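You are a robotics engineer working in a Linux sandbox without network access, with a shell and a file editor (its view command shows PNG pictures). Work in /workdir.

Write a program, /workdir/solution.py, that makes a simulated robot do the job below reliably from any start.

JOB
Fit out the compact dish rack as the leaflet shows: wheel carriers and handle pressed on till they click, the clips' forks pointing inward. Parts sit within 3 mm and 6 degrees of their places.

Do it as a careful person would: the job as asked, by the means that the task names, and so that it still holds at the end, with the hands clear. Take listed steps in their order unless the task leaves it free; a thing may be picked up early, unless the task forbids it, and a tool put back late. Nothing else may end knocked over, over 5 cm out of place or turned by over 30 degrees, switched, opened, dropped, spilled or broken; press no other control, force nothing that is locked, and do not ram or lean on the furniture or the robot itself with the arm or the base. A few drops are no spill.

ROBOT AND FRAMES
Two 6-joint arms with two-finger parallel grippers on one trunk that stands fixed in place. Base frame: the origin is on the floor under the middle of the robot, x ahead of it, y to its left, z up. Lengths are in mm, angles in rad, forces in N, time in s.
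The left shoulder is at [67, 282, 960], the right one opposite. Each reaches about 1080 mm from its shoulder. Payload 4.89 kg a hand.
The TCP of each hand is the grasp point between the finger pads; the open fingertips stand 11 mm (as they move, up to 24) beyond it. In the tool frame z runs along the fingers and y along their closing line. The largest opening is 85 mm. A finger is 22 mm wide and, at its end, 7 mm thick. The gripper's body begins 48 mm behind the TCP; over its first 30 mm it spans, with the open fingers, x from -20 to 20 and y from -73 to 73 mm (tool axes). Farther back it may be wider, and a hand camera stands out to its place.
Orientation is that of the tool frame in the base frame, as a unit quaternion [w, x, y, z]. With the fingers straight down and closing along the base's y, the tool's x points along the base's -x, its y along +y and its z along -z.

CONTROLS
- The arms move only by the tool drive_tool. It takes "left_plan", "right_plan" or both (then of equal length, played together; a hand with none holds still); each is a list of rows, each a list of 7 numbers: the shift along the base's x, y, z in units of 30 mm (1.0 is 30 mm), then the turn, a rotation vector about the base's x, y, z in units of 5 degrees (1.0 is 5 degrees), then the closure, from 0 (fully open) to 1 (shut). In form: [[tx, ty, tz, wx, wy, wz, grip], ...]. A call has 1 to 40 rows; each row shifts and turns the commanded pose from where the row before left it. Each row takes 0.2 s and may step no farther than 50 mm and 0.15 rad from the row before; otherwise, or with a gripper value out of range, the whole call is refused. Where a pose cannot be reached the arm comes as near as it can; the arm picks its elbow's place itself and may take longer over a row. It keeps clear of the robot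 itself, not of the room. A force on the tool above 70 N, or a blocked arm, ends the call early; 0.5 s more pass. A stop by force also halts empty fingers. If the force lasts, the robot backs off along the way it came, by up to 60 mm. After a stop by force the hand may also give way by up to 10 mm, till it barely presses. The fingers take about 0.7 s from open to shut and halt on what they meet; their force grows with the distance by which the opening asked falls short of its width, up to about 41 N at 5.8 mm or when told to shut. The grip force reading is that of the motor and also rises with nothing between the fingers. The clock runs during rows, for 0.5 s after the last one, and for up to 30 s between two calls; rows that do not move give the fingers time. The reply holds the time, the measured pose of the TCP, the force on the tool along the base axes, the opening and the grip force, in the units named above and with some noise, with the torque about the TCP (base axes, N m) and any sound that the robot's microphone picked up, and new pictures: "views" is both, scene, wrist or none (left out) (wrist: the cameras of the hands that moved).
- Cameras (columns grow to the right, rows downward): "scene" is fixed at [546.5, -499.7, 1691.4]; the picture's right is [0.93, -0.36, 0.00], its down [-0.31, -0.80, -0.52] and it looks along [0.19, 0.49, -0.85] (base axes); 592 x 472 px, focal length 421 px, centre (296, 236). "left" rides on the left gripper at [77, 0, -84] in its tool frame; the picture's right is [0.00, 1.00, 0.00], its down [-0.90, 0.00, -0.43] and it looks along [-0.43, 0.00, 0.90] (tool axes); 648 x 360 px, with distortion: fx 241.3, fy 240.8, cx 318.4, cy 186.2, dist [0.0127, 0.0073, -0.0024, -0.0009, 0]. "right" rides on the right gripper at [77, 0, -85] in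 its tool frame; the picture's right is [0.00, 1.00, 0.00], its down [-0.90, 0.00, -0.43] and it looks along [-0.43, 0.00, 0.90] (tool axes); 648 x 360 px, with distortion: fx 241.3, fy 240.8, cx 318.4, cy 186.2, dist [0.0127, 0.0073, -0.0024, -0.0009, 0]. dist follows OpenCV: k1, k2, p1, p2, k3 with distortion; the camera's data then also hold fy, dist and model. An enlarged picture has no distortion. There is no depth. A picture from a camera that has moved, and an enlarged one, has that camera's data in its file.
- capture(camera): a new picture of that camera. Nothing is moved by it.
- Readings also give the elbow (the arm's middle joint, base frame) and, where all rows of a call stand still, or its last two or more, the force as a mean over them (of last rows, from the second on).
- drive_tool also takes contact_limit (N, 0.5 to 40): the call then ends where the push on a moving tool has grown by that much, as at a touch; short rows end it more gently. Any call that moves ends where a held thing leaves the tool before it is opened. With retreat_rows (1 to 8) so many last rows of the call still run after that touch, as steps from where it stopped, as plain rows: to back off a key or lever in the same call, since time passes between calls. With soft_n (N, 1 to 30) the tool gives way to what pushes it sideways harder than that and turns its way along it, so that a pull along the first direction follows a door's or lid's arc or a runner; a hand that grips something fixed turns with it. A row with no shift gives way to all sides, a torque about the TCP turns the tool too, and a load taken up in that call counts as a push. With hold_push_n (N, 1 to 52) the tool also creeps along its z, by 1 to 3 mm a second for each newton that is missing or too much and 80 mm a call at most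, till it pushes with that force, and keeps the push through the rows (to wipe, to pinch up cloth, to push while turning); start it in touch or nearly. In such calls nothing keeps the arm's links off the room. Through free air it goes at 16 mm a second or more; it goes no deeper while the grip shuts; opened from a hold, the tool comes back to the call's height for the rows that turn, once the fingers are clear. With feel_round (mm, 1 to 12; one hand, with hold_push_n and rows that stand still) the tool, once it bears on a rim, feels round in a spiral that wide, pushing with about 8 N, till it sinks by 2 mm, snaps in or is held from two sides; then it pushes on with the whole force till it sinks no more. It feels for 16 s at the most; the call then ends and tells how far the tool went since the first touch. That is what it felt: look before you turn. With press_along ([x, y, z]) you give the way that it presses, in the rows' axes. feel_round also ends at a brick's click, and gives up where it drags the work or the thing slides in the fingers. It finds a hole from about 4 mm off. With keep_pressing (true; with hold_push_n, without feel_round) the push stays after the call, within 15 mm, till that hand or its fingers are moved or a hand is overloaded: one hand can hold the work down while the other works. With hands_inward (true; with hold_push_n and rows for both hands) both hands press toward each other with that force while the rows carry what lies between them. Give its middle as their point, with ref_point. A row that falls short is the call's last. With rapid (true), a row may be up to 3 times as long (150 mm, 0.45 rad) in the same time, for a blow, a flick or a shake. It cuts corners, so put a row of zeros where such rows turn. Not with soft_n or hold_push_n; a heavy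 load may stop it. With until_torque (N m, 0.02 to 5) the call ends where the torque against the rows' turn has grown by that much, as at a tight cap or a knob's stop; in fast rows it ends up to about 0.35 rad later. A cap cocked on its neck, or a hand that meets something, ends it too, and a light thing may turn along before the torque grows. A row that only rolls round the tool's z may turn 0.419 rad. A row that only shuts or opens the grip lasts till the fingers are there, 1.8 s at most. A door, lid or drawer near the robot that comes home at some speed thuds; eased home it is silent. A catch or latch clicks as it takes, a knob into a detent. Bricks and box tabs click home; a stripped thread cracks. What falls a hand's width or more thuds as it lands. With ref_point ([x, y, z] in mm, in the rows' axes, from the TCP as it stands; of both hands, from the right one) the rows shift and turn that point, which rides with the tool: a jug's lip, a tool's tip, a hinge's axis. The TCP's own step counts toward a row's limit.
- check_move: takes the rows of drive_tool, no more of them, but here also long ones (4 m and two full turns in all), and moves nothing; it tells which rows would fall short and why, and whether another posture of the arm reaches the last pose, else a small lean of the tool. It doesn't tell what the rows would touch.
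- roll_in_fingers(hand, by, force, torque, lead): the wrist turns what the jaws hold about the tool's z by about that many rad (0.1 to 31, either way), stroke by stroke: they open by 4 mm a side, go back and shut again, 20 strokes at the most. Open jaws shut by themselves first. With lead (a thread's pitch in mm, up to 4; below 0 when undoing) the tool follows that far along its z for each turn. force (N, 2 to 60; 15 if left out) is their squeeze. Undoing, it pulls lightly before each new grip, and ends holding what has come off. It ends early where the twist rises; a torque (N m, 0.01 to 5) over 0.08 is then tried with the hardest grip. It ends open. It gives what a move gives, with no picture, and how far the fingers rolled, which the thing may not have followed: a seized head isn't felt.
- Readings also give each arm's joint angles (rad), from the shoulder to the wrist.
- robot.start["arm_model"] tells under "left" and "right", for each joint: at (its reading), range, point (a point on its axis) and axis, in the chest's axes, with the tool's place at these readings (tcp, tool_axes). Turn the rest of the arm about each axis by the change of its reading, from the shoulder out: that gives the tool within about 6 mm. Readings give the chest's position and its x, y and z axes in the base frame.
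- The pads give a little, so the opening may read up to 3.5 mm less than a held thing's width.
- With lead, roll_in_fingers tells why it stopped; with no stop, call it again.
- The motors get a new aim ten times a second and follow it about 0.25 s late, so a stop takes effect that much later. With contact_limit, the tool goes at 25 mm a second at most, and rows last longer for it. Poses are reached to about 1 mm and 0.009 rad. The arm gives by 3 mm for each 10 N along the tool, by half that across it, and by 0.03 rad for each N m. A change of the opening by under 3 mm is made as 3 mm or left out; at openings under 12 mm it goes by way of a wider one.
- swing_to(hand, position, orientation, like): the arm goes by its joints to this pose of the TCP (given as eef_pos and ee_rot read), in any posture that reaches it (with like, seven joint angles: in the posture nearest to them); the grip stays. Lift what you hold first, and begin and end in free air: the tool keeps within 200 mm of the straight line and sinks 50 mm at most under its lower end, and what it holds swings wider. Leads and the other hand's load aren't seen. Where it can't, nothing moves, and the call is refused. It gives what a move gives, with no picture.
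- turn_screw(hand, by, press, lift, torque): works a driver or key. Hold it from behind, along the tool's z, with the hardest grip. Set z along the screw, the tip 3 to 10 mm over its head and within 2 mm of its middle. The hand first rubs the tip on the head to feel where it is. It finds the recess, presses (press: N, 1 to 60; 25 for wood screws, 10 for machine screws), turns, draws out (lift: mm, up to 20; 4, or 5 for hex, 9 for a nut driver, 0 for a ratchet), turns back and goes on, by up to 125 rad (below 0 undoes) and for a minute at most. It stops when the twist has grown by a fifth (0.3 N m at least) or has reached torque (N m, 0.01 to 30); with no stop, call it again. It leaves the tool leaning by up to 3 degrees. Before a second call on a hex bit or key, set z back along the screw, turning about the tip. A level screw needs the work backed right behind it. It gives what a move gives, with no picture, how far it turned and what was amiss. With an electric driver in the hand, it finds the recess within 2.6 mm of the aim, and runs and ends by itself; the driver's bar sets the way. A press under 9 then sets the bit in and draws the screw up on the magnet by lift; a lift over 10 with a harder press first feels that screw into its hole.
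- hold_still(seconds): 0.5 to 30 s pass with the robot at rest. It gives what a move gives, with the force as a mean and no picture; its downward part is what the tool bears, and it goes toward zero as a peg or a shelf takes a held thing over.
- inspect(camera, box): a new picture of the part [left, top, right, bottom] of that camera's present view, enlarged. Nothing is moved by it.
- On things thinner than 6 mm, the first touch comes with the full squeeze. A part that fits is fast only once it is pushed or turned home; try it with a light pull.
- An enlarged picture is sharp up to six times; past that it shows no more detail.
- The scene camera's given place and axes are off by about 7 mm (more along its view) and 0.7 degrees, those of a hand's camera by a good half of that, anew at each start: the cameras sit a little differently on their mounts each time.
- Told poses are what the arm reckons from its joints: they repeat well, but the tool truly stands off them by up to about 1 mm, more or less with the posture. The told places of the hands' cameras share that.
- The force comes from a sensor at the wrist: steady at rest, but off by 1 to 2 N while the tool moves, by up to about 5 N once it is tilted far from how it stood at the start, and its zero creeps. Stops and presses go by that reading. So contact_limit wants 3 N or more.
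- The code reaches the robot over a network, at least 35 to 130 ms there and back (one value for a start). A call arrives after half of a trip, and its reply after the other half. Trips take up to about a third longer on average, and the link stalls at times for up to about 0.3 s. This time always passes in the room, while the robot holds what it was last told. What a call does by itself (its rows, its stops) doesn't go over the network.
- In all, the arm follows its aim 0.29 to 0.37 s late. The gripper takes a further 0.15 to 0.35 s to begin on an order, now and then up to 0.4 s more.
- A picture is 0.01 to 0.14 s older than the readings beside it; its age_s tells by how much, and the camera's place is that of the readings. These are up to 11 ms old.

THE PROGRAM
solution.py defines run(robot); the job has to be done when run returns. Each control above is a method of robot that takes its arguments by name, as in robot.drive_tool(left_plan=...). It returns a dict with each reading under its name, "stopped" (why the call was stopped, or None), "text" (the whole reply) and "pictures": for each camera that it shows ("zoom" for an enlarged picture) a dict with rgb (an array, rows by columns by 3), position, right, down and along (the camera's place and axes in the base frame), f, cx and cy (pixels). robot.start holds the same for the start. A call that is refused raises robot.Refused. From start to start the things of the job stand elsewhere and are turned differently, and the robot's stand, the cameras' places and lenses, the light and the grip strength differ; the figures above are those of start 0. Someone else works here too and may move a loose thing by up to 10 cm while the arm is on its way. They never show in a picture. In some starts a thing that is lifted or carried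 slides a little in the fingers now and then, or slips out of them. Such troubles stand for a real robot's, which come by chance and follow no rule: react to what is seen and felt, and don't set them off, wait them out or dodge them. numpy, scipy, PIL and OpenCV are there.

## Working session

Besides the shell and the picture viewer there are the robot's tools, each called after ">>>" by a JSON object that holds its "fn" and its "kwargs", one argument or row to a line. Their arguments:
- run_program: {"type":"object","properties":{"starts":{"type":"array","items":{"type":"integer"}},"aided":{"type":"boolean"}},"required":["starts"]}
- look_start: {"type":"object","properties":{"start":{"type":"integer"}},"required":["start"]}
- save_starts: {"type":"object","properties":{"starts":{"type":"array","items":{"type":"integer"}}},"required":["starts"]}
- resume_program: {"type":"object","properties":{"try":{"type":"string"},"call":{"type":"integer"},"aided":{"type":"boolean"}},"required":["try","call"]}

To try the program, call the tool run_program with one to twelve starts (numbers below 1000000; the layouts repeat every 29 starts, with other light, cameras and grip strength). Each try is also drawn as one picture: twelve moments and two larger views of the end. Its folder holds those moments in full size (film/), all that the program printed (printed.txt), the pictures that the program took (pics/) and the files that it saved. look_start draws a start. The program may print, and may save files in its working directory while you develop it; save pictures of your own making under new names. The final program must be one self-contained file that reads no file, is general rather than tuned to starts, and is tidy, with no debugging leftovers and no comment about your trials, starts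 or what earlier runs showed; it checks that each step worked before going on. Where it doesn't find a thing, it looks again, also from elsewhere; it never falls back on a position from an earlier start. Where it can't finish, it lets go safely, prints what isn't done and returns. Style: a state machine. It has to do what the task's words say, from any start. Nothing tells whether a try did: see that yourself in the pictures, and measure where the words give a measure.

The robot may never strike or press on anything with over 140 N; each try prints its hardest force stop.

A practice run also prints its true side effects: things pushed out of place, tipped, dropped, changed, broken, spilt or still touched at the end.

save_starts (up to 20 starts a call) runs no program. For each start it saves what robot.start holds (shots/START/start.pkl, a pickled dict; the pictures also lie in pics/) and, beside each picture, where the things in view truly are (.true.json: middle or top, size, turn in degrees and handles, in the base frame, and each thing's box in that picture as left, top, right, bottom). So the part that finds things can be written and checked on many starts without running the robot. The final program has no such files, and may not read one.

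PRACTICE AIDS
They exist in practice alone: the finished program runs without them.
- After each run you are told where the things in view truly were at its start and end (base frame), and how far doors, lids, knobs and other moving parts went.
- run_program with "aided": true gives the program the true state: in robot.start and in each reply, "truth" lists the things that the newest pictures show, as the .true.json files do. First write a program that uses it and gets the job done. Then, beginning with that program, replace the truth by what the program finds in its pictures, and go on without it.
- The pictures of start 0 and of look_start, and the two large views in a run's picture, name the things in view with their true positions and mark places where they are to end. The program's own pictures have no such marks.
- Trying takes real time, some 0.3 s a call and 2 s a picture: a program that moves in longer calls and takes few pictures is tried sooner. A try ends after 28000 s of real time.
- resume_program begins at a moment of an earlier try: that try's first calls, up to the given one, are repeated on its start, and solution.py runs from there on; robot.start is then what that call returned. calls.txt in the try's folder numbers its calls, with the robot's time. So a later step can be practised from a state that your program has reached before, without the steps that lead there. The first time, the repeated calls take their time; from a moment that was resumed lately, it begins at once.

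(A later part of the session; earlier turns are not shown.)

```bash
cd /workdir && cat src/e_find.py src/f_arm.py src/g_scene.py
```

```text
# ---------------------------------------------------------------- finding things on the table

CELL, CORNER, CELLS = 2.0, (440.0, -800.0), (420, 800)
PLACES = CELL * np.moveaxis(np.indices(CELLS), 0, -1) + CORNER


def cells_of(points):
    return tuple(np.clip((points[..., k] - CORNER[k]) / CELL + 0.5, 0, CELLS[k] - 1).astype(np.intp) for k in (0, 1))


def disc(radius):
    reach = int(round(radius / CELL))
    return cv2.getStructuringElement(cv2.MORPH_ELLIPSE, (2 * reach + 1,) * 2)


def depth_within(mask):
    return cv2.distanceTransform(mask.astype(np.uint8), cv2.DIST_L2, 3).clip(0, 500) * CELL


def opened(mask, radius):
    return depth_within(depth_within(mask) <= radius) <= radius


def closed(mask, radius):
    return ~opened(~mask, radius)


def steepest_rise(profile):
    return int(ndimage.correlate1d(profile, [-1] * 6 + [1] * 6, mode="nearest").argmax())


class Survey:
    """What a set of views shows on level planes above the table. top marks what lies within its near and right edges."""

    def __init__(self, views, table):
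        self.views, self.table, self.layers = views, table, {}
        self.masks = [view.masks for view in views]
        bare = self.shows("table", 0)
        right = steepest_rise(bare.mean(axis=0))
        near = steepest_rise(bare[:, right:].mean(axis=1))
        self.top = np.zeros(CELLS, np.uint8)
        self.top[near:, right:] = 1

    def laid_out(self, images, height):
        for view, image in zip(self.views, images):
            plane = np.column_stack([CELL * Y, CELL * X, np.r_[CORNER, self.table + height] - view.eye])
            lens = np.column_stack([view.focal * X, view.focal * Y, np.r_[view.centre, 1]])
            yield cv2.warpPerspective(image, lens @ view.pose[:3, :3].T @ plane, CELLS[::-1], flags=cv2.INTER_LINEAR | cv2.WARP_INVERSE_MAP)

    def shows(self, tint, height):
        """The share of the views that show this tint at each place of the plane."""
        key = tint, int(round(height / 3))
        if key not in self.layers:
            total = sum(self.laid_out([m[tint] for m in self.masks], 3 * key[1]))
            self.layers[key] = total if tint == "seen" else total / np.maximum(self.shows("seen", height), 0.5)
        return self.layers[key]

    def open_at(self, height, onto="timber"):
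        """Whether some view looks through each place of the plane onto bare wood."""
        key = "open", onto, int(round(height / 3))
        if key not in self.layers:
            self.layers[key] = functools.reduce(np.maximum, self.laid_out([m[onto] for m in self.masks], 3 * key[2]))
        return self.layers[key]

    def candidates(self, solids, rest, count, period=360, clearest=None):
        """The likeliest poses of a shape that lies in this rest pose and looks the same after a period's turn."""
        yaws = np.arange(0, period, 3 if solids is RACK else 6)
        groups, ring, anchor = template(solids, rest, clearest)
        start = (self.shows(*anchor[:2]) > 0.45) & (cv2.erode(self.top, disc(2)) > 0)
        start[1::2], start[:, 1::2] = False, False
        places = PLACES[start]
        merits = np.zeros((len(yaws), len(places)))
        floor, trust = np.where(self.top, self.open_at(0), 0.7), np.where(self.top, 1.0, 0.35)
        for row, yaw in zip(merits, yaws):
            R = turn(Z, yaw)[:2, :2]
            alive, merit = np.arange(len(places)), np.ones(len(places))
            for tint, points in groups:
                under = [cells_of(places[alive] + R @ p[:2]) for p in points]
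                merit *= np.mean([self.shows(tint, p[2])[c] * trust[c] for p, c in zip(points, under)], axis=0) ** (1 / len(groups))
                alive, merit = alive[merit > 0.45], merit[merit > 0.45]
            around = [cells_of(places[alive] + R @ p[:2]) for p in ring]
            row[alive] = merit * np.mean([np.maximum(floor[c], self.open_at(p[2])[c]) for p, c in zip(ring, around)], axis=0)
        found = []
        while len(found) < count and merits.size and merits.max() > 0.3:
            k, n = np.unravel_index(merits.argmax(), merits.shape)
            found.append((merits[k, n], frame(turn(Z, yaws[k]), np.r_[places[n], self.table]) @ shifted(rest, np.r_[-anchor[2], 0])))
            alike = np.abs((yaws - yaws[k] + period / 2) % period - period / 2) < 50
            merits[np.ix_(alike, np.linalg.norm(places - places[n], axis=1) < 25)] = 0
        return found

    def strangers(self, bodies):
        """The likely and the greatest possible heights of things other than the table and these bodies.

        A wide pale thing is the leaflet, which leans back; others hide more than they fill.
        """
        odd = [(m["seen"] - m["timber"]) * ~v.silhouette(bodies, 5.0) for v, m in zip(self.views, self.masks)]
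        standing = (sum(self.laid_out(odd, 0)) > 0.5) | (self.shows("seen", 0) < 0.5)
        standing &= (self.open_at(0, "table") < 0.7) & (cv2.erode(self.top, disc(8)) > 0)
        standing, heights = opened(standing, 6), np.zeros(CELLS, np.float32)
        for height in range(15, 301, 15):
            heights[closed(standing, 10)] = height
            standing &= self.open_at(height, "table") < 0.7
        leaflet = depth_within(~opened(closed((heights > 0) & (self.shows("pale", 0) > 0.5), 20), 45)) < 25
        slope = 12 + 1.9 * CELL * np.cumsum(leaflet & (heights > 0), axis=0, dtype=np.float32)
        possible = np.where(leaflet, np.minimum(heights, slope), heights)
        return np.where(leaflet, possible, np.minimum(heights, 90 + 2 * depth_within(heights > 0))), possible


def template(solids, rest, clearest):
    """Points on a resting shape's upper faces by tint, points just around it, and the anchor they start from."""
    corners = apply(rest, corners_of(solids))
    low, high = corners.min(axis=0) - 10, corners.max(axis=0) + 10
    pitch = max(1.0, (high - low).max() / 150)
    grid = np.stack(np.meshgrid(*[np.arange(low[k], high[k], pitch) for k in (0, 1)], [500.0], indexing="ij"), axis=-1)[:, :, 0]
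    distance, which = first_hit(Body(solids, rest), grid.reshape(-1, 3), -Z)
    grid[..., 2] -= np.minimum(distance, 500).reshape(grid.shape[:2])
    tints = np.array([s.tint for s in solids] + ["table"])[which].reshape(grid.shape[:2])
    depths = {tint: ndimage.distance_transform_edt(tints == tint) * pitch for tint in sorted(set(tints.ravel()) - {"table", "wire", "hole", "slot"})}
    main = clearest or max(depths, key=lambda tint: depths[tint].max() - 99 * (tint == "steel"))
    anchor = grid.reshape(-1, 3)[depths[main].argmax()]
    offset = np.r_[anchor[:2], 0]
    groups = [(tint, spread_out(grid[depth >= min(3.0, depth.max())] - offset, 14)) for tint, depth in depths.items()]
    away, (rows, columns) = ndimage.distance_transform_edt(tints == "table", return_indices=True)
    grid[..., 2] = grid[rows, columns, 2]
    return groups, spread_out(grid[np.abs(away * pitch - 6) <= pitch] - offset, 28), (main, anchor[2], anchor[:2])


# ---------------------------------------------------------------- arms

UPPER_ARM, FOREARM, WRIST_OFFSET, WRIST_AHEAD, WRIST_TO_TCP = 425.0, 392.1, 134.0, 100.0, 242.0
FULL_OPENING = 85.0
CAMERA_AXES = np.array([[0, 1, 0], [-0.9026, 0, -0.4305], [-0.4305, 0, 0.9026]]).T
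DOWN = np.diag([-1.0, 1.0, -1.0])
FRAME_SIZE = np.array([648.0, 360.0])


class Mishap(Exception):
    """A step didn't work out."""


class Arm:
    """One arm with its gripper and camera.

    Joints are given as: azimuth, shoulder, elbow, wrist pitch, wrist lean and roll.
    """

    def __init__(self, robot, side):
        self.robot, self.side, self.reply = robot, side, robot.start
        self.inward = -1.0 if side == "left" else 1.0
        self.base = np.add(robot.start["chest position"], robot.start["arm_model"][side]["point"][0])
        self.aim = self.pose
        self.parked = frame(turn(Z, -25 * self.inward) @ DOWN, (430, -560 * self.inward, 1080))
        self.opening, self.snags, self.heard = FULL_OPENING, [], set()
        picture = robot.start["pictures"][side]
        self.lens = picture["f"], np.array([picture["cx"], picture["cy"]])
        self.told_mount = frame(Rotation.from_matrix(CAMERA_AXES).as_matrix(),
                                apply(inverse(self.pose), picture["position"]))
        self.mount = self.told_mount

    @property
    def pose(self):
        w, x, y, z = self.reply[self.side + "_ee_rot"]
        return frame(Rotation.from_quat([x, y, z, w]).as_matrix(), self.reply[self.side + "_eef_pos"])

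    @property
    def width(self):
        return float(self.reply[self.side + "_width"])

    @property
    def force(self):
        return np.array(self.reply[self.side + "_wrist_force"], float)

    def joints_for(self, poses):
        """Joint angles for tool poses in the arm's usual posture, and whether they are within reach."""
        poses = np.asarray(poses)
        tool_x, tool_z = poses[..., :3, 0], poses[..., :3, 2]
        wrist = poses[..., :3, 3] - WRIST_TO_TCP * tool_z - self.base
        radius = np.maximum(np.hypot(wrist[..., 0], wrist[..., 1]), WRIST_OFFSET)
        azimuth = np.arctan2(wrist[..., 1], wrist[..., 0]) - self.inward * np.arcsin(WRIST_OFFSET / radius)
        ahead = np.stack([np.cos(azimuth), np.sin(azimuth), 0 * azimuth], axis=-1)
        left = np.cross(Z, ahead)
        link = unit(np.cross(tool_z, left))
        inner = wrist - WRIST_AHEAD * link
        out, up = (inner * ahead).sum(-1), inner[..., 2]
        cosine = (out ** 2 + up ** 2 - UPPER_ARM ** 2 - FOREARM ** 2) / (2 * UPPER_ARM * FOREARM)
        elbow = np.arccos(np.clip(cosine, -1, 1))
        shoulder = np.arctan2(out, up) - np.arctan2(FOREARM * np.sin(elbow), UPPER_ARM + FOREARM * np.cos(elbow))
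        pitch = np.arctan2(link[..., 2], (link * ahead).sum(-1))
        lean = np.arcsin(np.clip((tool_z * left).sum(-1), -1, 1))
        roll = np.arctan2((np.cross(link, tool_x) * tool_z).sum(-1), -(link * tool_x).sum(-1))
        within = (elbow > 0.16) & (elbow < 2.6) & (np.abs(roll) < 2.98) & (np.abs(lean) < 1.15) & (np.abs(pitch) < 1.3)
        return np.stack([azimuth, shoulder, elbow, pitch, lean, roll], axis=-1), within

    def links(self, joints):
        """Tool poses for joint angles, with the elbow, the forearm's end and the two wrist centres."""
        azimuth, shoulder, elbow, pitch, lean, roll = np.moveaxis(np.asarray(joints, float)[..., None], -2, 0)
        ahead = np.cos(azimuth) * X + np.sin(azimuth) * Y
        left = np.cross(Z, ahead)
        bend = self.base + UPPER_ARM * (np.sin(shoulder) * ahead + np.cos(shoulder) * Z)
        end = bend + FOREARM * (np.sin(shoulder + elbow) * ahead + np.cos(shoulder + elbow) * Z)
        inner = end + self.inward * WRIST_OFFSET * left
        link = np.cos(pitch) * ahead + np.sin(pitch) * Z
        outer = inner + WRIST_AHEAD * link
        tool_z = np.cos(lean) * np.cross(left, link) + np.sin(lean) * left
        tool_x = -np.cos(roll) * link + np.sin(roll) * np.cross(tool_z, link)
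        poses = np.zeros(tool_z.shape[:-1] + (4, 4))
        poses[..., :3, :] = np.stack([tool_x, np.cross(tool_z, tool_x), tool_z, outer + WRIST_TO_TCP * tool_z], axis=-1)
        poses[..., 3, 3] = 1
        return poses, (bend, end, inner, outer)

    def follow(self, poses, step=40.0, rest=1, **options):
        """Drives through poses in rows of at most step mm. Returns why it stopped early, or None."""
        rows, last = [], self.aim
        for pose in poses:
            shift, rotation = pose[:3, 3] - last[:3, 3], rotation_between(last, pose)
            count = int(max(1, np.ceil(np.linalg.norm(shift) / step), np.ceil(np.linalg.norm(rotation) / 0.14)))
            rows += [[*(shift / 30 / count), *(np.degrees(rotation) / 5 / count)]] * count
            last = pose
        rows += [[0.0] * 6] * rest
        closure = 1 - self.opening / FULL_OPENING
        for first in range(0, len(rows), 40):
            plan = [[float(v) for v in (*row, closure)] for row in rows[first:first + 40]]
            self.reply = self.robot.drive_tool(**{self.side + "_plan": plan}, **options)
            self.heard.update(str(self.reply.get("heard", "")).replace(",", " ").split())
            if self.reply["stopped"]:
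                self.aim = self.pose
                return str(self.reply["stopped"])
        self.aim = last
        return None

    def settle(self, pose):
        """Goes to a pose nearby, and corrects by what the joints read."""
        for _ in range(3):
            shift, angle = gap(self.pose, pose)
            if shift > 0.6 or angle > 0.35:
                self.aim = self.pose
                self.follow([pose], step=15)
        self.aim = pose

    def set_opening(self, opening):
        if opening != self.opening:
            self.opening = float(opening)
            self.follow([], rest=3)

    def snap(self, box):
        reply = self.robot.inspect(camera=self.side, box=[int(round(v)) for v in box])
        return View(reply["pictures"]["zoom"], self.told_mount, self.mount, self.width)

    def look_at(self, points, margin):
        """An enlarged picture that holds the points with so many mm around them."""
        focal, centre = self.lens
        q = apply(inverse(self.pose @ self.mount), points)
        depth = np.maximum(q[:, 2:], 30)
        low = np.clip(focal * (q[:, :2] - margin) / depth + centre, 0, FRAME_SIZE).min(axis=0)
        high = np.clip(focal * (q[:, :2] + margin) / depth + centre, 0, FRAME_SIZE).max(axis=0)
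        size = FRAME_SIZE * np.clip(((high - low) / FRAME_SIZE).max(), 1 / 6, 1)
        low = np.clip((low + high - size) / 2, 0, FRAME_SIZE - size)
        return self.snap([*low, *(low + size)])


# ---------------------------------------------------------------- what stands on the table

LOOSE_SPREAD = (3, 3, 0.7, 0.003, 0.003, 0.07)
LEANING_SPREAD = (2, 2, 1.0, 0.025, 0.025, 0.03)


class Part:
    """A part and where it is. seat is the number of its seat once it is fitted; a propped part doesn't lie on the table."""

    def __init__(self, kind, pose, propped=False):
        self.kind, self.pose, self.propped, self.seat = kind, pose, propped, None

    @property
    def body(self):
        return Body(self.kind.solids, self.pose)

    def touches(self, body):
        return np.sum(depth_inside(body.solids, apply(inverse(body.pose) @ self.pose, self.kind.points)) > -1) > 10


class Scene:
    def __init__(self):
        self.table = 740.0
        self.rack = self.holder = None
        self.top, self.strangers = np.ones(CELLS, np.uint8), np.zeros((2, *CELLS), np.float32)
        self.parts, self.reliefs = [], {}

    def fixtures(self):
        return [Body(solids, pose) for solids, pose in ((RACK, self.rack), (HOLDER, self.holder)) if pose is not None]

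    def bodies(self, without=None, near=None):
        """Everything known, or only what lies near a point."""
        parts = [p for p in self.parts if p is not without and (near is None or np.linalg.norm(p.pose[:2, 3] - near[:2]) < 230)]
        return self.fixtures() + [p.body for p in parts]

    def loose(self, kind=None):
        return [p for p in self.parts if p.seat is None and kind in (None, p.kind)]

    def fitted(self, kind):
        return [p for p in self.parts if p.seat is not None and p.kind is kind]

    def host_of(self, kind):
        """The body that parts of this kind go onto, if it is in place."""
        if kind.host is None:
            return Body(RACK, self.rack)
        return next((p.body for p in self.fitted(kind.host)), None)

    def empty_seats(self, kind):
        return sorted(set(range(len(kind.seats))) - {p.seat for p in self.fitted(kind)})

    def missing(self):
        return {k.name: len(self.empty_seats(k)) - len(self.loose(k)) for k in LEAFLET_ORDER
                if len(self.empty_seats(k)) > len(self.loose(k))}

    def find_rack(self, survey):
        """Its rough pose. The posts and the handle's plate tell its ends apart."""
        for _, rough in survey.candidates(RACK, np.eye(4), 1, period=180):
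            pose, fit = fit_pose(survey.views, Body(RACK, rough), [], (4, 4, 1.5, 0.001, 0.001, 0.02), 12)
            if fit.support > 0.35:
                return max((pose, pose @ HALF_TURN), key=lambda T: fit_pose(
                    survey.views, Body(RACK[-7:], T), [Body(RACK[:-7], T)], (1, 1, 1, 1e-3, 1e-3, 1e-3))[1].support)
        return None

    def find_holder(self, survey):
        """The block that the dividers stand in, as long as one of them is left there."""
        found = [(0.5, self.holder)]
        for slot, period in zip(HOLDER_SLOTS, (360, 180)):
            stocked = HOLDER + [Solid(apply(slot, s.corners), s.tint, s.radius) for s in DIVIDER.solids]
            for _, rough in survey.candidates(stocked, np.eye(4), 7, period, "white"):
                if not Part(DIVIDER, rough).touches(Body(RACK, self.rack)):
                    pose, fit = fit_pose(survey.views, Body(stocked, rough), [Body(RACK, self.rack)], LOOSE_SPREAD, 9)
                    found.append((fit.support, pose))
        return max(found, key=lambda f: f[0])[1]

    def sightings(self, survey):
        """Everything that may be a loose part, with a score."""
        fixed = self.bodies()
        for slot in HOLDER_SLOTS if self.holder is not None else ():
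            pose, fit = fit_pose(survey.views, Body(DIVIDER.solids, self.holder @ slot), fixed, LEANING_SPREAD, 6)
            yield fit.support * likeness(survey.views, Body(DIVIDER.solids, pose), fixed), Part(DIVIDER, pose, propped=True)
        for kind in LEAFLET_ORDER:
            count = len(self.empty_seats(kind))
            for rank, rest in enumerate(kind.looks if count else ()):
                period = 360 // len(kind.twins) if abs(rest[2, 2]) > 0.9 else 360
                for merit, rough in survey.candidates(kind.solids, rest, count + 3, period):
                    pose, fit = fit_pose(survey.views, Body(kind.solids, rough), fixed, LOOSE_SPREAD, 9)
                    score = 0.93 ** rank * np.sqrt(merit) * fit.support * likeness(survey.views, Body(kind.solids, pose), fixed)
                    yield score, Part(kind, pose)

    def check_fitted(self, survey):
        """Counts a fitted part as loose again if it is seen off its seat."""
        for part in [p for p in self.parts if p.seat is not None]:
            scenery = self.fixtures() + [p.body for p in self.parts if p.seat is not None and p is not part]
            pose, fit = fit_pose(survey.views, part.body, scenery, (2, 2, 2, 0.03, 0.03, 0.03), 6)
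            log("  fitted", part.kind.name, part.seat, (pose - part.pose)[:3, 3], round(gap(pose, part.pose)[1], 1), round(fit.support, 2), fit.count)  #DEV

    def take_stock(self, survey):
        """Replaces the loose parts and the unknown obstacles by what the survey shows."""
        self.parts = [p for p in self.parts if p.seat is not None]
        self.holder = self.find_holder(survey)
        for score, part in sorted(self.sightings(survey), key=lambda sighting: -sighting[0]):
            wanted = len(self.loose(part.kind)) < len(self.empty_seats(part.kind))
            part.score = score  #DEV
            if score > 0.3 and wanted and (part.propped or not any(map(part.touches, self.bodies()))):
                self.parts.append(part)
        self.top, self.strangers = survey.top, survey.strangers(self.bodies())

    def relief(self, body):
        """The cells that a body covers, and its heights above the table there."""
        key = id(body.solids), body.pose.tobytes()
        if key not in self.reliefs:
            rows, columns = cells_of(apply(body.pose, corners_of(body.solids)))
            window = np.s_[rows.min():rows.max() + 1, columns.min():columns.max() + 1]
            above = np.insert(PLACES[window], 2, self.table + 500, axis=-1)
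            drop = first_hit(body, above.reshape(-1, 3), -Z)[0].reshape(above.shape[:2])
            self.reliefs[key] = window, np.maximum(500 - drop, 0)
        return self.reliefs[key]


class Obstacles:
    """Height maps of all but one part. Whatever is above them can also go straight up."""

    def __init__(self, scene, without=None):
        self.table = scene.table
        heights, possible = np.array(scene.strangers)
        for body in scene.bodies(without):
            window, relief = scene.relief(body)
            heights[window] = np.maximum(heights[window], relief)
        self.tight, self.roomy, self.ample = (self.grown(heights, margin) for margin in (2.0, 9.0, 20.0))
        self.doubtful = self.grown(possible, 6.0)
        self.wide = self.table + cv2.dilate(heights, np.ones((41, 41), np.uint8))
        self.room = np.minimum(depth_within(heights == 0), depth_within(scene.top > 0))

    def grown(self, heights, margin):
        heights = cv2.dilate(heights, disc(margin))
        return self.table + heights + margin * (heights > 0)

    def placed(self, arm, joints, points):
        """Cells and heights of points in the tool frame, and whether the links behind the hand are clear."""
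        poses, (bend, end, inner, outer) = arm.links(joints)
        points = apply_each(poses.astype(np.float32), points.astype(np.float32))
        links = np.stack([outer, inner, (inner + end) / 2, end, 1.3 * end - 0.3 * inner, 0.8 * end + 0.2 * bend], axis=1)
        return cells_of(points), points[..., 2], (links[..., 2] - 62 > self.wide[cells_of(links)]).all(axis=1)

    def cost(self, arm, joints, points):
        """How close the arm and these points come to things; infinite where they touch."""
        cells, height, clear = self.placed(arm, joints, points)
        close = (height < self.roomy[cells]).sum(axis=1)
        cost = 1.5 * ramp(close, -10, 40) * (close > 0) + 3.0 * (height < self.doubtful[cells]).any(axis=1)
        return np.where(clear & (height > self.tight[cells]).all(axis=1), cost, np.inf)

    def passable(self, arm, joints, points):
        """Whether there is room enough to move through these postures at speed."""
        cells, height, clear = self.placed(arm, joints, points)
        return clear.all() and (height > np.maximum(self.ample[cells], self.table + 20)).all()
```

```bash
cd /workdir && cat src/h_plan.py
```

```text
# ---------------------------------------------------------------- planning

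HOVER, GAP, REGRASP_COST = 60.0, 14.0, 3.0

# One pick and place. goal is the part's pose after it; seat is None if that is on the table.
Move = namedtuple("Move", "cost part arm grasp goal seat")


def tilt_of(tools):
    return np.degrees(np.arccos(np.clip(-tools[..., 2, 2], -1, 1)))


def hand_costs(arm, obstacles, tools, points, rise=HOVER):
    """What speaks against having the hand at these poses and rising from them; infinite where it can't."""
    joints, within = arm.joints_for(tools)
    above, also = arm.joints_for(shifted(tools, rise * Z))
    rows, costs = np.flatnonzero(within & also), np.full(len(tools), np.inf)
    strain = ramp(np.minimum(joints[rows, 2], above[rows, 2]), 0.55, 0.15) + ramp(np.abs(joints[rows, 5]), 2.8, 3.0)
    snags = sum(np.abs((tools[rows] - snag)[:, :3] / (0.15, 0.15, 0.15, 8)).max(axis=(1, 2)) < 1 for snag in arm.snags)
    costs[rows] = (tilt_of(tools[rows]) / 40) ** 2 + 2 * strain + 3 * snags + obstacles.cost(arm, joints[rows], points)
    return costs


class Planner:
    """Finds the next move for one kind of part. A hold is one arm with one grasp."""

    def __init__(self, scene, kind, holds):
        self.scene, self.kind, self.holds = scene, kind, holds

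    def costs(self, obstacles, poses, rests, rise=HOVER):
        """For each pose of the part and each hold, the cost of having the hand there."""
        costs = np.full((len(poses), len(self.holds)), np.inf)
        for column, (arm, grasp) in enumerate(self.holds):
            rows = np.flatnonzero(np.take(grasp.fits, rests))
            if len(rows):
                points = hand_points(grasp.width, grasp.opening)
                costs[rows, column] = grasp.cost / 2 + hand_costs(arm, obstacles, poses[rows] @ grasp.tool, points, rise)
        return costs

    def at_part(self, obstacles, part):
        return self.costs(obstacles, part.pose[None], [self.kind.rest_of(part.pose)])[0]

    def at_seats(self, obstacles):
        """The empty seats, the poses that the part may have on them, and their costs."""
        host = self.scene.host_of(self.kind).pose
        seats, poses = zip(*[(seat, host @ self.kind.seats[seat] @ twin)
                             for seat in self.scene.empty_seats(self.kind) for twin in self.kind.twins])
        lean = np.array([tilt_of(poses[0] @ grasp.tool) for _, grasp in self.holds])
        costs = self.costs(obstacles, np.array(poses), [0] * len(poses), self.kind.engage + GAP)
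        return seats, poses, costs + np.where(lean < self.kind.lean, 2 * (lean / self.kind.lean) ** 2, np.inf)

    def on_table(self, obstacles):
        """Poses for setting the part down, at the roomiest place of each patch of table near the rack, and their costs."""
        room = obstacles.room * np.all(np.abs(PLACES - self.scene.rack[:2, 3]) < (220, 480), axis=-1)
        patches = np.arange(CELLS[0])[:, None] // 25 * CELLS[1] + np.arange(CELLS[1]) // 25
        places = [PLACES[cell] for cell in ndimage.maximum_position(room, patches, np.unique(patches[room > 20]))]
        poses, rests, cramped = [], [], []
        for index, rest in self.kind.steady_rests():
            centred = shifted(rest, middle_of(Body(self.kind.solids, rest)) * (-1, -1, 0))
            turned = np.array([frame(turn(Z, yaw), self.scene.table * Z) @ centred for yaw in range(0, 360, 15)])
            for place in places:
                placed = shifted(turned, np.r_[place, 0])
                least = obstacles.room[cells_of(apply_each(placed, self.kind.points))].min(axis=1)
                poses += list(placed[least > 11])
                rests += [index] * np.sum(least > 11)
                cramped += list(ramp(least[least > 11], 35, 10))
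        poses = np.reshape(poses, (-1, 4, 4))
        return poses, self.costs(obstacles, poses, np.array(rests, int)) + 0.5 * np.reshape(cramped, (-1, 1))

    def by_table(self, obstacles):
        """For each hold: what is left to pay if the part is set down and taken anew, and where to set it down."""
        poses, costs = self.on_table(obstacles)
        if not len(poses):
            return np.full(len(self.holds), np.inf), [None] * len(self.holds)
        left = to_seat = self.at_seats(obstacles)[2].min(axis=0)
        for _ in range(4):
            onward = costs + REGRASP_COST + (costs + left).min(axis=1, keepdims=True)
            left = np.minimum(to_seat, onward.min(axis=0))
        return onward.min(axis=0), poses[onward.argmin(axis=0)]

    def best_move(self, parts):
        """The first move of the cheapest way to get one of these parts onto a seat, or None."""
        moves, picks = [], []
        for part in parts:
            obstacles = Obstacles(self.scene, part)
            picks.append(self.at_part(obstacles, part))
            seats, poses, costs = self.at_seats(obstacles)
            row, column = np.unravel_index((costs + picks[-1]).argmin(), costs.shape)
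            moves.append(Move(costs[row, column] + picks[-1][column], part, *self.holds[column], poses[row], seats[row]))
        if min(move.cost for move in moves) > REGRASP_COST + 2.5 and np.isfinite(picks).any():
            left, goals = self.by_table(Obstacles(self.scene, parts[0] if len(parts) == 1 else None))
            for part, pick in zip(parts, picks):
                column = (pick + left).argmin()
                moves.append(Move(pick[column] + left[column], part, *self.holds[column], goals[column], None))
        best = min(moves, key=lambda move: move.cost)
        return best if np.isfinite(best.cost) else None


def next_move(scene, arms, kind):
    """Plans with the usual grasps, and also with the best spare ones if those hardly get at any part."""
    holds, parts = list(itertools.product(arms, kind.grasps)), scene.loose(kind)
    picks = [Planner(scene, kind, holds).at_part(Obstacles(scene, part), part).min() for part in parts]
    move = Planner(scene, kind, holds).best_move(parts) if min(picks) < 5 else None
    if move is None:
        for part in parts:
            spare = list(itertools.product(arms, kind.spare_grasps(kind.rest_of(part.pose))))
            costs = Planner(scene, kind, spare).at_part(Obstacles(scene, part), part)
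            holds += [spare[k] for k in costs.argsort()[:8] if np.isfinite(costs[k])]
        move = Planner(scene, kind, holds).best_move(parts)
    return move


def fingertip_holds(scene, arm, part):
    """The best few poses in which the shut fingertips bear on a low, level face of the part, and their costs."""
    window, relief = scene.relief(part.body)
    level = (relief > 0) & (relief < 25) & (cv2.erode(relief, disc(2), borderValue=0) > cv2.dilate(relief, disc(6)) - 0.5)
    if not level.any():
        return []
    spots = spread_out(np.dstack([PLACES[window], scene.table + relief])[level], 12)
    points, (x, y, _) = hand_points(0, 0), spots[0] - arm.base
    tools = []
    for side, tilt, roll in itertools.product((-25, 0, 25), range(0, 41, 5), range(0, 360, 15)):
        R = turn(Z, np.degrees(np.arctan2(y, x)) + side) @ turn(Y, -tilt) @ turn(Z, roll) @ DOWN
        turned = points @ R.T
        lowest = turned[turned[:, 2] < turned[:, 2].min() + 0.5].mean(axis=0)
        tools += [frame(R, spot - lowest) for spot in spots]
    tools = np.array(tools)
    offset = np.linalg.norm(apply_each(tools, [fingertip(0) * Z])[:, 0] - middle_of(part.body), axis=1)
    costs = hand_costs(arm, Obstacles(scene), shifted(tools, 4 * Z), points) + offset / 25
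    return [(tools[k], costs[k]) for k in costs.argsort()[:30] if np.isfinite(costs[k])]


def next_drag(scene, arms, part):
    """A move that slides a part under the shut fingertips to where it is easier to grasp, or None."""
    kind, obstacles = part.kind, Obstacles(scene, part)
    shifts = np.array([[turn(Z, way) @ X * length for length in range(10, 171, 10)] for way in range(0, 360, 15)])
    points, centre = apply(part.pose, kind.points), middle_of(part.body)
    room = obstacles.room[cells_of(points + shifts[:, :, None])].min(axis=-1)
    free = np.minimum.accumulate(room, axis=1) >= np.clip(obstacles.room[cells_of(points)].min() - 2, 1, 8)
    if not free.any():
        return None
    planner, ends = Planner(scene, kind, list(itertools.product(arms, kind.grasps))), np.full(free.shape, np.inf)
    ends[free] = 0.01 * np.min([np.linalg.norm(centre + shifts[free] - arm.base, axis=1) for arm in arms], axis=0)
    for yaw in (-0.35, 0, 0.35):
        poses = np.array([twist(np.r_[shift, yaw * Z], centre) @ part.pose for shift in shifts[free]])
        ends[free] += planner.costs(obstacles, poses, [kind.rest_of(part.pose)] * len(poses)).min(axis=1).clip(0, 8) / 3
    ends[:, :2] = np.inf
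    moves = []
    for arm in arms:
        for tool, cost in fingertip_holds(scene, arm, part):
            along = np.full(free.shape, np.inf)
            along[free] = hand_costs(arm, obstacles, np.array([shifted(tool, s) for s in shifts[free]]), hand_points(0, 0))
            costs = (cost + np.maximum.accumulate(along, axis=1)) / 2 + ends
            best = np.unravel_index(costs.argmin(), costs.shape)
            grasp = Grasp(inverse(part.pose) @ tool, 0, 0, 0, ())
            moves.append(Move(costs[best], part, arm, grasp, shifted(part.pose, shifts[best]), None))
    return min((move for move in moves if np.isfinite(move.cost)), key=lambda move: move.cost, default=None)


def climb(arm, pose, points, level):
    """Poses that lead up till all the points are above the level, drawing back where the arm is too short."""
    poses, rise = [pose], level - apply(pose, points)[:, 2].min()
    for step in np.diff(np.linspace(0, rise, int(np.ceil(max(rise, 0) / 25)) + 1)):
        back = unit((arm.base - poses[-1][:3, 3]) * (1, 1, 0))
        tries = np.array([shifted(poses[-1], step * Z + distance * back) for distance in range(0, 120, 4)])
        poses.append(tries[np.argmax(arm.joints_for(tries)[0][:, 2] > 0.16)])
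    return poses


def route(arm, obstacles, goal, points):
    """Poses that lead up, across and down to the goal, with a short halt at each corner."""
    for level in obstacles.table + np.array([105, 145, 190, 240, 300, 360]):
        up, down = (climb(arm, pose, points, level) for pose in (arm.pose, goal))
        start, end = arm.joints_for([up[-1], down[-1]])[0]
        across = np.linspace(start, end, int(np.abs((end - start) / (0.04, 0.06, 0.07, 0.1, 0.1, 0.12)).max()) + 2)
        slanting = [pose for leg in (up, down) for pose in leg if np.any(pose[:2, 3] != leg[0][:2, 3])]
        if obstacles.passable(arm, across, points) and not (
                slanting and np.isinf(obstacles.cost(arm, arm.joints_for(slanting)[0], points)).any()):
            return up[1:] + list(arm.links(across)[0]) + down[::-1]
    raise Mishap("the %s arm finds no free way" % arm.side)
```

```bash
cd /workdir && cat src/i_job.py devtail.py
```

```text
# ---------------------------------------------------------------- the job

# Where the hands look from: ahead, outward, height, yaw outward and tilt forward.
OUTLOOKS = ((680, 370, 1090, 0, 0), (930, 420, 1090, -90, 15), (880, 100, 1075, 0, 12),
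            (690, 60, 1060, 0, 0), (770, 60, 1040, 80, 0))
OTHER_OUTLOOKS = ((0, 0, 0, 0, 0), (-40, 50, 10, -25, 5), (-15, -50, 20, 25, -5))
WIDE_BOX, FINGER_BOX = (81, 0, 567, 270), (130, 144, 518, 360)
RACK_SPREAD = (4, 4, 1.5, 0.001, 0.001, 0.02)
NEAR_SPREAD = (1.5, 1.5, 1.0, 0.003, 0.003, 0.005)
HELD_SPREAD = (2.0, 0.5, 2.0, 0.012, 0.06, 0.02)
FITTED_SPREAD = (2, 2, 2, 0.03, 0.03, 0.03)
MOST_MISHAPS, MOST_MOVES = 14, 70


class Job:
    """Each state is a method that returns the next state. A Mishap leads to recover."""

    def __init__(self, robot):
        self.arms = [Arm(robot, side) for side in ("left", "right")]
        self.scene = Scene()
        self.move = self.held = None
        self.surveys = self.vain_surveys = self.mishaps = self.moves = self.tries = 0
        self.checked = False

    def run(self):
        state = self.survey
        while state:
            log("==", state.__name__)  #DEV
            try:
                state = state()
            except Mishap as mishap:
                print("Trouble:", mishap)
                trouble(self, mishap)  #DEV
                self.mishaps += 1
                state = None if state == self.finish else self.recover if self.mishaps < 2 * MOST_MISHAPS else self.finish
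        self.report()

    # ---- moving about

    def travel(self, arm, goal):
        """Takes the hand to the goal with what it holds, after the other hand has made way."""
        for other in self.arms:
            if other is not arm and gap(other.pose, other.parked)[0] > 20:
                self.drive(other, other.parked)
        self.drive(arm, goal)

    def drive(self, arm, goal):
        holding = self.held is not None and arm is self.move.arm
        width = round(arm.width)
        points = hand_points(width, width)
        if holding:
            points = np.concatenate([points, apply(self.held, self.move.part.kind.points)])
        arm.aim = arm.pose
        stopped = arm.follow(route(arm, Obstacles(self.scene, self.move.part if holding else None), goal, points))
        if stopped or gap(arm.pose, goal)[0] > 5:
            raise Mishap("the %s hand didn't get where it should: %s" % (arm.side, stopped))

    def hover_over(self, tool):
        """A pose above the move's tool pose, and the widest opening that has room there."""
        arm, obstacles = self.move.arm, Obstacles(self.scene, self.move.part)
        for opening, rise in itertools.product((FULL_OPENING, 60.0), (HOVER, HOVER + 25, HOVER + 50)):
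            if np.isfinite(hand_costs(arm, obstacles, shifted(tool, (rise - 12) * Z)[None], hand_points(opening, opening), 12)):
                return shifted(tool, rise * Z), opening
        return shifted(tool, HOVER * Z), self.move.grasp.opening

    def lift(self):
        arm = self.move.arm
        arm.aim = arm.pose
        rises = [shifted(arm.pose, rise * Z) for rise in (HOVER, 45, 30, 15)]
        if arm.follow([rises[np.argmax(arm.joints_for(rises)[0][:, 2] > 0.1)]], step=20):
            raise Mishap("the %s hand was stopped as it rose" % arm.side)

    def grips(self):
        width = self.move.grasp.width
        return max(width - 5, 0.4 * width) < self.move.arm.width < width + 4

    # ---- looking

    def sweep(self, arm):
        """Pictures of the table from one hand, and one of its fingers."""
        views, outward = [], -arm.inward
        arm.set_opening(FULL_OPENING)
        for x, y, z, yaw, tilt in np.add(OUTLOOKS, OTHER_OUTLOOKS[self.vain_surveys % len(OTHER_OUTLOOKS)]):
            self.travel(arm, frame(turn(Y, -tilt) @ turn(Z, yaw * outward) @ DOWN, (x, 20 + y * outward, z)))
            views.append(arm.snap(WIDE_BOX))
            if len(views) == 1 and self.scene.rack is None:
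                arm.finger_view = arm.snap(FINGER_BOX)
        return views

    def calibrate(self, sweeps):
        """Finds the rack, and by it and the fingers how each camera sits on its hand."""
        for arm, views in sweeps.items():
            calibrate(views, arm.finger_view)
        rough = self.scene.find_rack(Survey(sum(sweeps.values(), []), self.scene.table))
        if rough is None:
            return False
        racks = []
        for arm, views in sweeps.items():
            rack = fit_pose(views, Body(RACK, rough), [], RACK_SPREAD, 8)[0]
            for _ in range(3):
                rack, fit = calibrate(views, arm.finger_view, rack)
            log("calibrated", arm.side, rack[:3, 3], fit.support, (inverse(arm.told_mount) @ views[0].mount)[:3, 3])  #DEV
            arm.mount = views[0].mount
            racks.append(rack)
        rack = np.mean(racks, axis=0)
        self.scene.rack = frame(turn(Z, np.degrees(np.arctan2(rack[1, 0], rack[0, 0]))), rack[:3, 3])
        self.scene.table = rack[2, 3]
        return True

    def look_closely(self, arm, body, spread, search, without=None, around=None, margin=25.0, **options):
        """Takes a picture of a body, or of the points around, and fits the body to it."""
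        points = apply(body.pose, corners_of(body.solids)) if around is None else around
        view = arm.look_at(points, margin)
        scenery = [other for other in self.scene.bodies(without, near=points.mean(axis=0)) if not np.array_equal(other.pose, body.pose)]
        if self.held is not None and body.solids is not self.move.part.kind.solids:
            scenery.append(Body(self.move.part.kind.solids, view.tool @ self.held))
        pose, fit = fit_pose([view], body, scenery, spread, search, **options)
        show(view, body, pose, fit, scenery)  #DEV
        return pose, fit

    # ---- states

    def survey(self):
        sweeps = {arm: self.sweep(arm) for arm in self.arms}
        if self.scene.rack is None and not self.calibrate(sweeps):
            self.vain_surveys += 1
            return self.survey if self.vain_surveys < len(OTHER_OUTLOOKS) else self.finish
        for views in sweeps.values():
            rack = fit_pose(views, Body(RACK, self.scene.rack), [p.body for p in self.scene.parts if p.seat is not None], NEAR_SPREAD, 4)[0]
            for view in views:
                view.tool = self.scene.rack @ inverse(rack) @ view.tool
        survey = Survey(sum(sweeps.values(), []), self.scene.table)
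        self.scene.check_fitted(survey)
        self.scene.take_stock(survey)
        log("stock", self.scene.missing(), [(p.kind.name[:4], p.kind.rest_of(p.pose), *p.pose[:2, 3].round(), round(p.score, 2)) for p in self.scene.loose()])  #DEV
        self.checked = True
        return self.choose

    def choose(self):
        kind = next((kind for kind in LEAFLET_ORDER if self.scene.empty_seats(kind)), None)
        if kind is None:
            return self.finish if self.checked else self.survey
        if self.mishaps >= MOST_MISHAPS or self.moves >= MOST_MOVES:
            return self.finish
        parts = self.scene.loose(kind)
        self.move = next_move(self.scene, self.arms, kind) if parts else None
        if self.move is None:
            drags = filter(None, (next_drag(self.scene, self.arms, part) for part in parts))
            self.move = min(drags, key=lambda move: move.cost, default=None)
        if self.move is None:
            self.vain_surveys += 1
            return self.survey if self.vain_surveys <= len(OTHER_OUTLOOKS) else self.finish
        self.moves, self.tries, self.checked = self.moves + 1, 0, False
        log_move(self.move)  #DEV
        return self.approach

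    def approach(self):
        """Measures the part from just above it."""
        _, part, arm, grasp, _, _ = self.move
        hover, opening = self.hover_over(part.pose @ grasp.tool)
        arm.set_opening(opening)
        self.travel(arm, hover)
        pose, fit = self.look_closely(arm, part.body, LEANING_SPREAD if part.propped else LOOSE_SPREAD, 10, part)
        if fit.support < 0.5:
            raise Mishap("the %s isn't where it was seen" % part.kind.name)
        moved, part.pose = gap(pose, part.pose), pose
        if moved[0] > 4 or moved[1] > 4:
            return self.choose
        return self.grasp if grasp.width else self.drag

    def grasp(self):
        _, part, arm, grasp, _, _ = self.move
        tool = part.pose @ grasp.tool
        arm.set_opening(grasp.opening)
        arm.settle(shifted(tool, (arm.pose[2, 3] - tool[2, 3]) * Z))
        arm.follow([tool], contact_limit=6)
        log_arm(arm, "down", tool)  #DEV
        if arm.pose[2, 3] - tool[2, 3] > 3.5:
            arm.snags.append(tool)
            raise Mishap("the fingers met something above the " + part.kind.name)
        arm.set_opening(0)
        log_arm(arm, "shut", tool)  #DEV
        if not self.grips():
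            arm.snags.append(tool)
            raise Mishap("the fingers missed the " + part.kind.name)
        self.held = inverse(arm.pose) @ part.pose
        self.lift()
        return self.carry

    def drag(self):
        _, part, arm, grasp, goal, _ = self.move
        tool = part.pose @ grasp.tool
        arm.set_opening(0)
        arm.settle(shifted(tool, (arm.pose[2, 3] - tool[2, 3]) * Z))
        arm.follow([shifted(tool, -4 * Z)], contact_limit=4)
        log_arm(arm, "touch", tool)  #DEV
        if abs(arm.pose[2, 3] - tool[2, 3]) > 3.5:
            arm.snags.append(tool)
            raise Mishap("the fingertips didn't find the top of the " + part.kind.name)
        shift = (goal[:3, 3] - part.pose[:3, 3]) * (1, 1, 0)
        arm.follow([shifted(arm.aim, shift)], step=8, hold_push_n=5, press_along=[0, 0, -1])
        log_arm(arm, "dragged", shifted(tool, shift))  #DEV
        self.lift()
        return self.survey

    def carry(self):
        _, part, arm, _, goal, seat = self.move
        if self.grips():
            self.travel(arm, shifted(goal, (HOVER / 2 if seat is None else part.kind.engage + GAP) * Z) @ inverse(self.held))
        if not self.grips():
            raise Mishap("the %s slipped out" % part.kind.name)
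        return self.sight

    def sight(self):
        """Measures how the part sits in the fingers and, over a seat, where that seat is."""
        _, part, arm, _, goal, seat = self.move
        kind, tool = part.kind, arm.pose
        pose, fit = self.look_closely(arm, Body(kind.solids, tool @ self.held), HELD_SPREAD, 8, part, axes=tool[:3, :3], centre=tool[:3, 3])
        if fit.support > 0.4:
            self.held = inverse(tool) @ pose
        if seat is None:
            return self.set_down
        host = self.scene.host_of(kind)
        self.host_pose, fit = self.look_closely(arm, host, NEAR_SPREAD, 4, part, around=apply(goal, kind.corners), margin=45.0)
        return self.insert

    def set_down(self):
        _, part, arm, _, goal, _ = self.move
        tool = goal @ inverse(self.held)
        arm.settle(shifted(tool, HOVER / 2 * Z))
        arm.follow([shifted(tool, -5 * Z)], contact_limit=4)
        log_arm(arm, "set", tool)  #DEV
        if arm.pose[2, 3] - tool[2, 3] > 5:
            raise Mishap("something is in the way of setting down the " + part.kind.name)
        part.pose, part.propped = part.kind.settled(arm.pose @ self.held, self.scene.table), False
        return self.release

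    def insert(self):
        _, part, arm, _, goal, seat = self.move
        kind = part.kind
        self.seen_goal = self.host_pose @ inverse(self.scene.host_of(kind).pose) @ goal
        tool = self.seen_goal @ inverse(self.held)
        arm.settle(shifted(tool, (kind.engage + 4) * Z))
        log_arm(arm, "above", shifted(tool, (kind.engage + 4) * Z))  #DEV
        arm.heard.clear()
        arm.follow([shifted(tool, -2 * Z)], contact_limit=kind.touch)
        log_arm(arm, "in", tool)  #DEV
        if arm.pose[2, 3] - tool[2, 3] > kind.engage / 2:
            arm.follow([], rest=3, hold_push_n=kind.touch + 6, press_along=[0, 0, -1], feel_round=5)
            log_arm(arm, "felt", tool)  #DEV
        for force in (25, 38, 50) if kind.clicks else (10,):
            if arm.pose[2, 3] - tool[2, 3] < kind.engage / 2 and "snap" not in arm.heard and (kind.clicks or arm.pose[2, 3] - tool[2, 3] > 1.5):
                arm.follow([], rest=6, hold_push_n=force, press_along=[0, 0, -1])
                arm.aim = arm.pose
                log_arm(arm, "pressed", tool)  #DEV
        if "snap" in arm.heard if kind.clicks else arm.pose[2, 3] - tool[2, 3] < 3:
            part.pose, part.seat = goal, seat
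            return self.release
        self.tries += 1
        if self.tries == 3:
            arm.snags.append(tool)
            raise Mishap("the %s doesn't go home" % kind.name)
        arm.aim = arm.pose
        arm.follow([shifted(arm.pose, (tool[2, 3] + kind.engage + GAP - arm.pose[2, 3]) * Z)], step=15)
        return self.carry

    def release(self):
        _, part, arm, grasp, _, seat = self.move
        self.held = None
        arm.set_opening(grasp.opening)
        self.lift()
        return self.choose if seat is None else self.verify

    def verify(self):
        _, part, arm, _, _, _ = self.move
        pose, fit = self.look_closely(arm, Body(part.kind.solids, self.seen_goal), FITTED_SPREAD, 8, part)
        shift, angle = gap(pose, self.seen_goal)
        if fit.support < 0.4 or shift > 4 or angle > 5:
            raise Mishap("the %s doesn't seem to sit right" % part.kind.name)
        self.vain_surveys = 0
        return self.choose

    def recover(self):
        """Puts back what the hand still holds; otherwise looks at everything anew."""
        if self.move is None:
            return self.survey
        _, part, arm, grasp, goal, _ = self.move
        if self.held is not None and self.grips() and goal is not part.pose:
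            self.move = self.move._replace(goal=part.pose, seat=None)
            self.lift()
            return self.carry
        self.held = None
        arm.set_opening(max(grasp.opening, arm.opening))
        self.lift()
        self.move = None
        return self.survey

    def finish(self):
        for arm in self.arms:
            self.drive(arm, arm.parked)

    def report(self):
        undone = ["%d x %s" % (len(self.scene.empty_seats(kind)), kind.name) for kind in LEAFLET_ORDER if self.scene.empty_seats(kind)]
        print("Not fitted: " + ", ".join(undone) if undone else "The rack is fitted out.")


def run(robot):
    Job(robot).run()


import pickle, time, traceback
from PIL import Image
np.set_printoptions(precision=2, suppress=True, linewidth=200, legacy='1.25')
LOG = None; SHOWN = []; CALLS = [0]; JOB = [None]
def log(*a):
    global LOG
    if LOG is None: LOG = open('log.txt', 'w')
    print('[%d]' % CALLS[0], *a, file=LOG, flush=True)
    if a[0] == '==' and a[1] in ('choose', 'survey') and JOB[0]: dump(JOB[0])
def dump(j):
    sc = j.scene
    if sc.rack is None: return
    d = dict(rack=sc.rack, table=sc.table, holder=sc.holder, top=sc.top, strangers=np.array(sc.strangers, np.float16), parts=[(LEAFLET_ORDER.index(p.kind), p.pose, p.propped, p.seat) for p in sc.parts],
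             mounts=[a.mount for a in j.arms], told=[a.told_mount for a in j.arms], opening=[a.opening for a in j.arms])
    import gzip
    pickle.dump(d, gzip.open('state%03d.gz' % CALLS[0], 'wb', 1))
def log_move(m):
    k = m.part.kind; d = lambda P: 'r%d(%d,%d)' % (k.rest_of(P), P[0, 3], P[1, 3])
    log('MOVE', k.name, m.arm.side, d(m.part.pose), '>', d(m.goal) if m.seat is None else 'S%d' % m.seat, 'w%d' % m.grasp.width,
        'tilt %d/%d' % (round(tilt_of(m.part.pose @ m.grasp.tool)), round(tilt_of(m.goal @ m.grasp.tool))), 'cost %.1f' % m.cost)
def log_arm(a, tag, T):
    r = a.reply
    log('   ', tag, 'off', a.pose[:3, 3] - T[:3, 3], '%.1fdeg' % gap(a.pose, T)[1], 'F', a.force, 'w', a.width, (r['stopped'] or '')[:140], r.get('heard', ''))
def show(view, body, pose, fit, scenery):
    name = {id(k.solids): k.name for k in LEAFLET_ORDER}.get(id(body.solids), 'rack')
    log('    look#%d' % len(SHOWN), name, 'shift', middle_of(Body(body.solids, pose)) - middle_of(body), 'rot', np.degrees(rotation_between(body.pose, pose)), 'support %.2f n %d' % (fit.support, fit.count))
    im = (255 * (np.clip(view.rgb - 5, 0, 255) / 255) ** (1 / 1.4)).astype(np.uint8)
    p = outline(view, Body(body.solids, pose), [view.fingers, *scenery])[0]
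    for q in view.project(p)[0]: cv2.circle(im, tuple(int(v) for v in np.round(q)), 1, (255, 0, 0), -1)
    Image.fromarray(im).save('look%03d.jpg' % len(SHOWN), quality=85)
    SHOWN.append(1)
    pickle.dump((view.pic, view.tool, view.mount, view.width, name, body.pose, pose, [({id(k.solids): k.name for k in LEAFLET_ORDER}.get(id(b.solids), 'rack' if b.solids is RACK else 'holder'), b.pose) for b in scenery]), open('look%03d.pkl' % (len(SHOWN) - 1), 'wb'))
_init = View.__init__
def _vinit(self, picture, told_mount, mount, width):
    _init(self, picture, told_mount, mount, width); self.pic, self.width = dict(picture), width
View.__init__ = _vinit
_S = Survey.__init__
def _sinit(self, views, table):
    _S(self, views, table)
    pickle.dump([(v.pic, v.tool, v.mount, v.width) for v in views], open('survey%03d.pkl' % CALLS[0], 'wb'))
Survey.__init__ = _sinit
class Rec:
    def __init__(s, robot): s._r = robot; s.start = robot.start; s.Refused = robot.Refused
    def __getattr__(s, n):
        f = getattr(s._r, n)
        def g(**kw):
            CALLS[0] += 1
            r = f(**kw)
            if r.get('heard') or 'force on the tool' in str(r.get('stopped')) and 'as was asked' not in str(r.get('stopped')): log('    HEARD', r.get('heard'), str(r.get('stopped'))[:150])
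            if r.get('time', 0) > LIMIT: raise SystemError('dev time limit')
            if 'truth' in r: TRUTH[CALLS[0]] = r['truth']
            return r
        return g
RESUME = None; LIMIT = 1900; TRUTH = {}
def trouble(j, m):
    log('TROUBLE', m)
    r = j.arms[0].robot.capture(camera='scene')
    Image.fromarray(np.array(r['pictures']['scene']['rgb'])[..., :3]).save('trouble%03d.jpg' % CALLS[0], quality=90)
def run(robot):
    t0 = time.time()
    j = JOB[0] = Job(Rec(robot)) if RESUME is None else RESUME(Rec(robot))
    try: j.run()
    finally: pickle.dump(TRUTH, open('truth.pkl', 'wb')); log('real time', round(time.time() - t0), 'cpu', round(time.process_time()), 'robot time', j.arms[0].reply['time'], j.arms[1].reply['time'])
```

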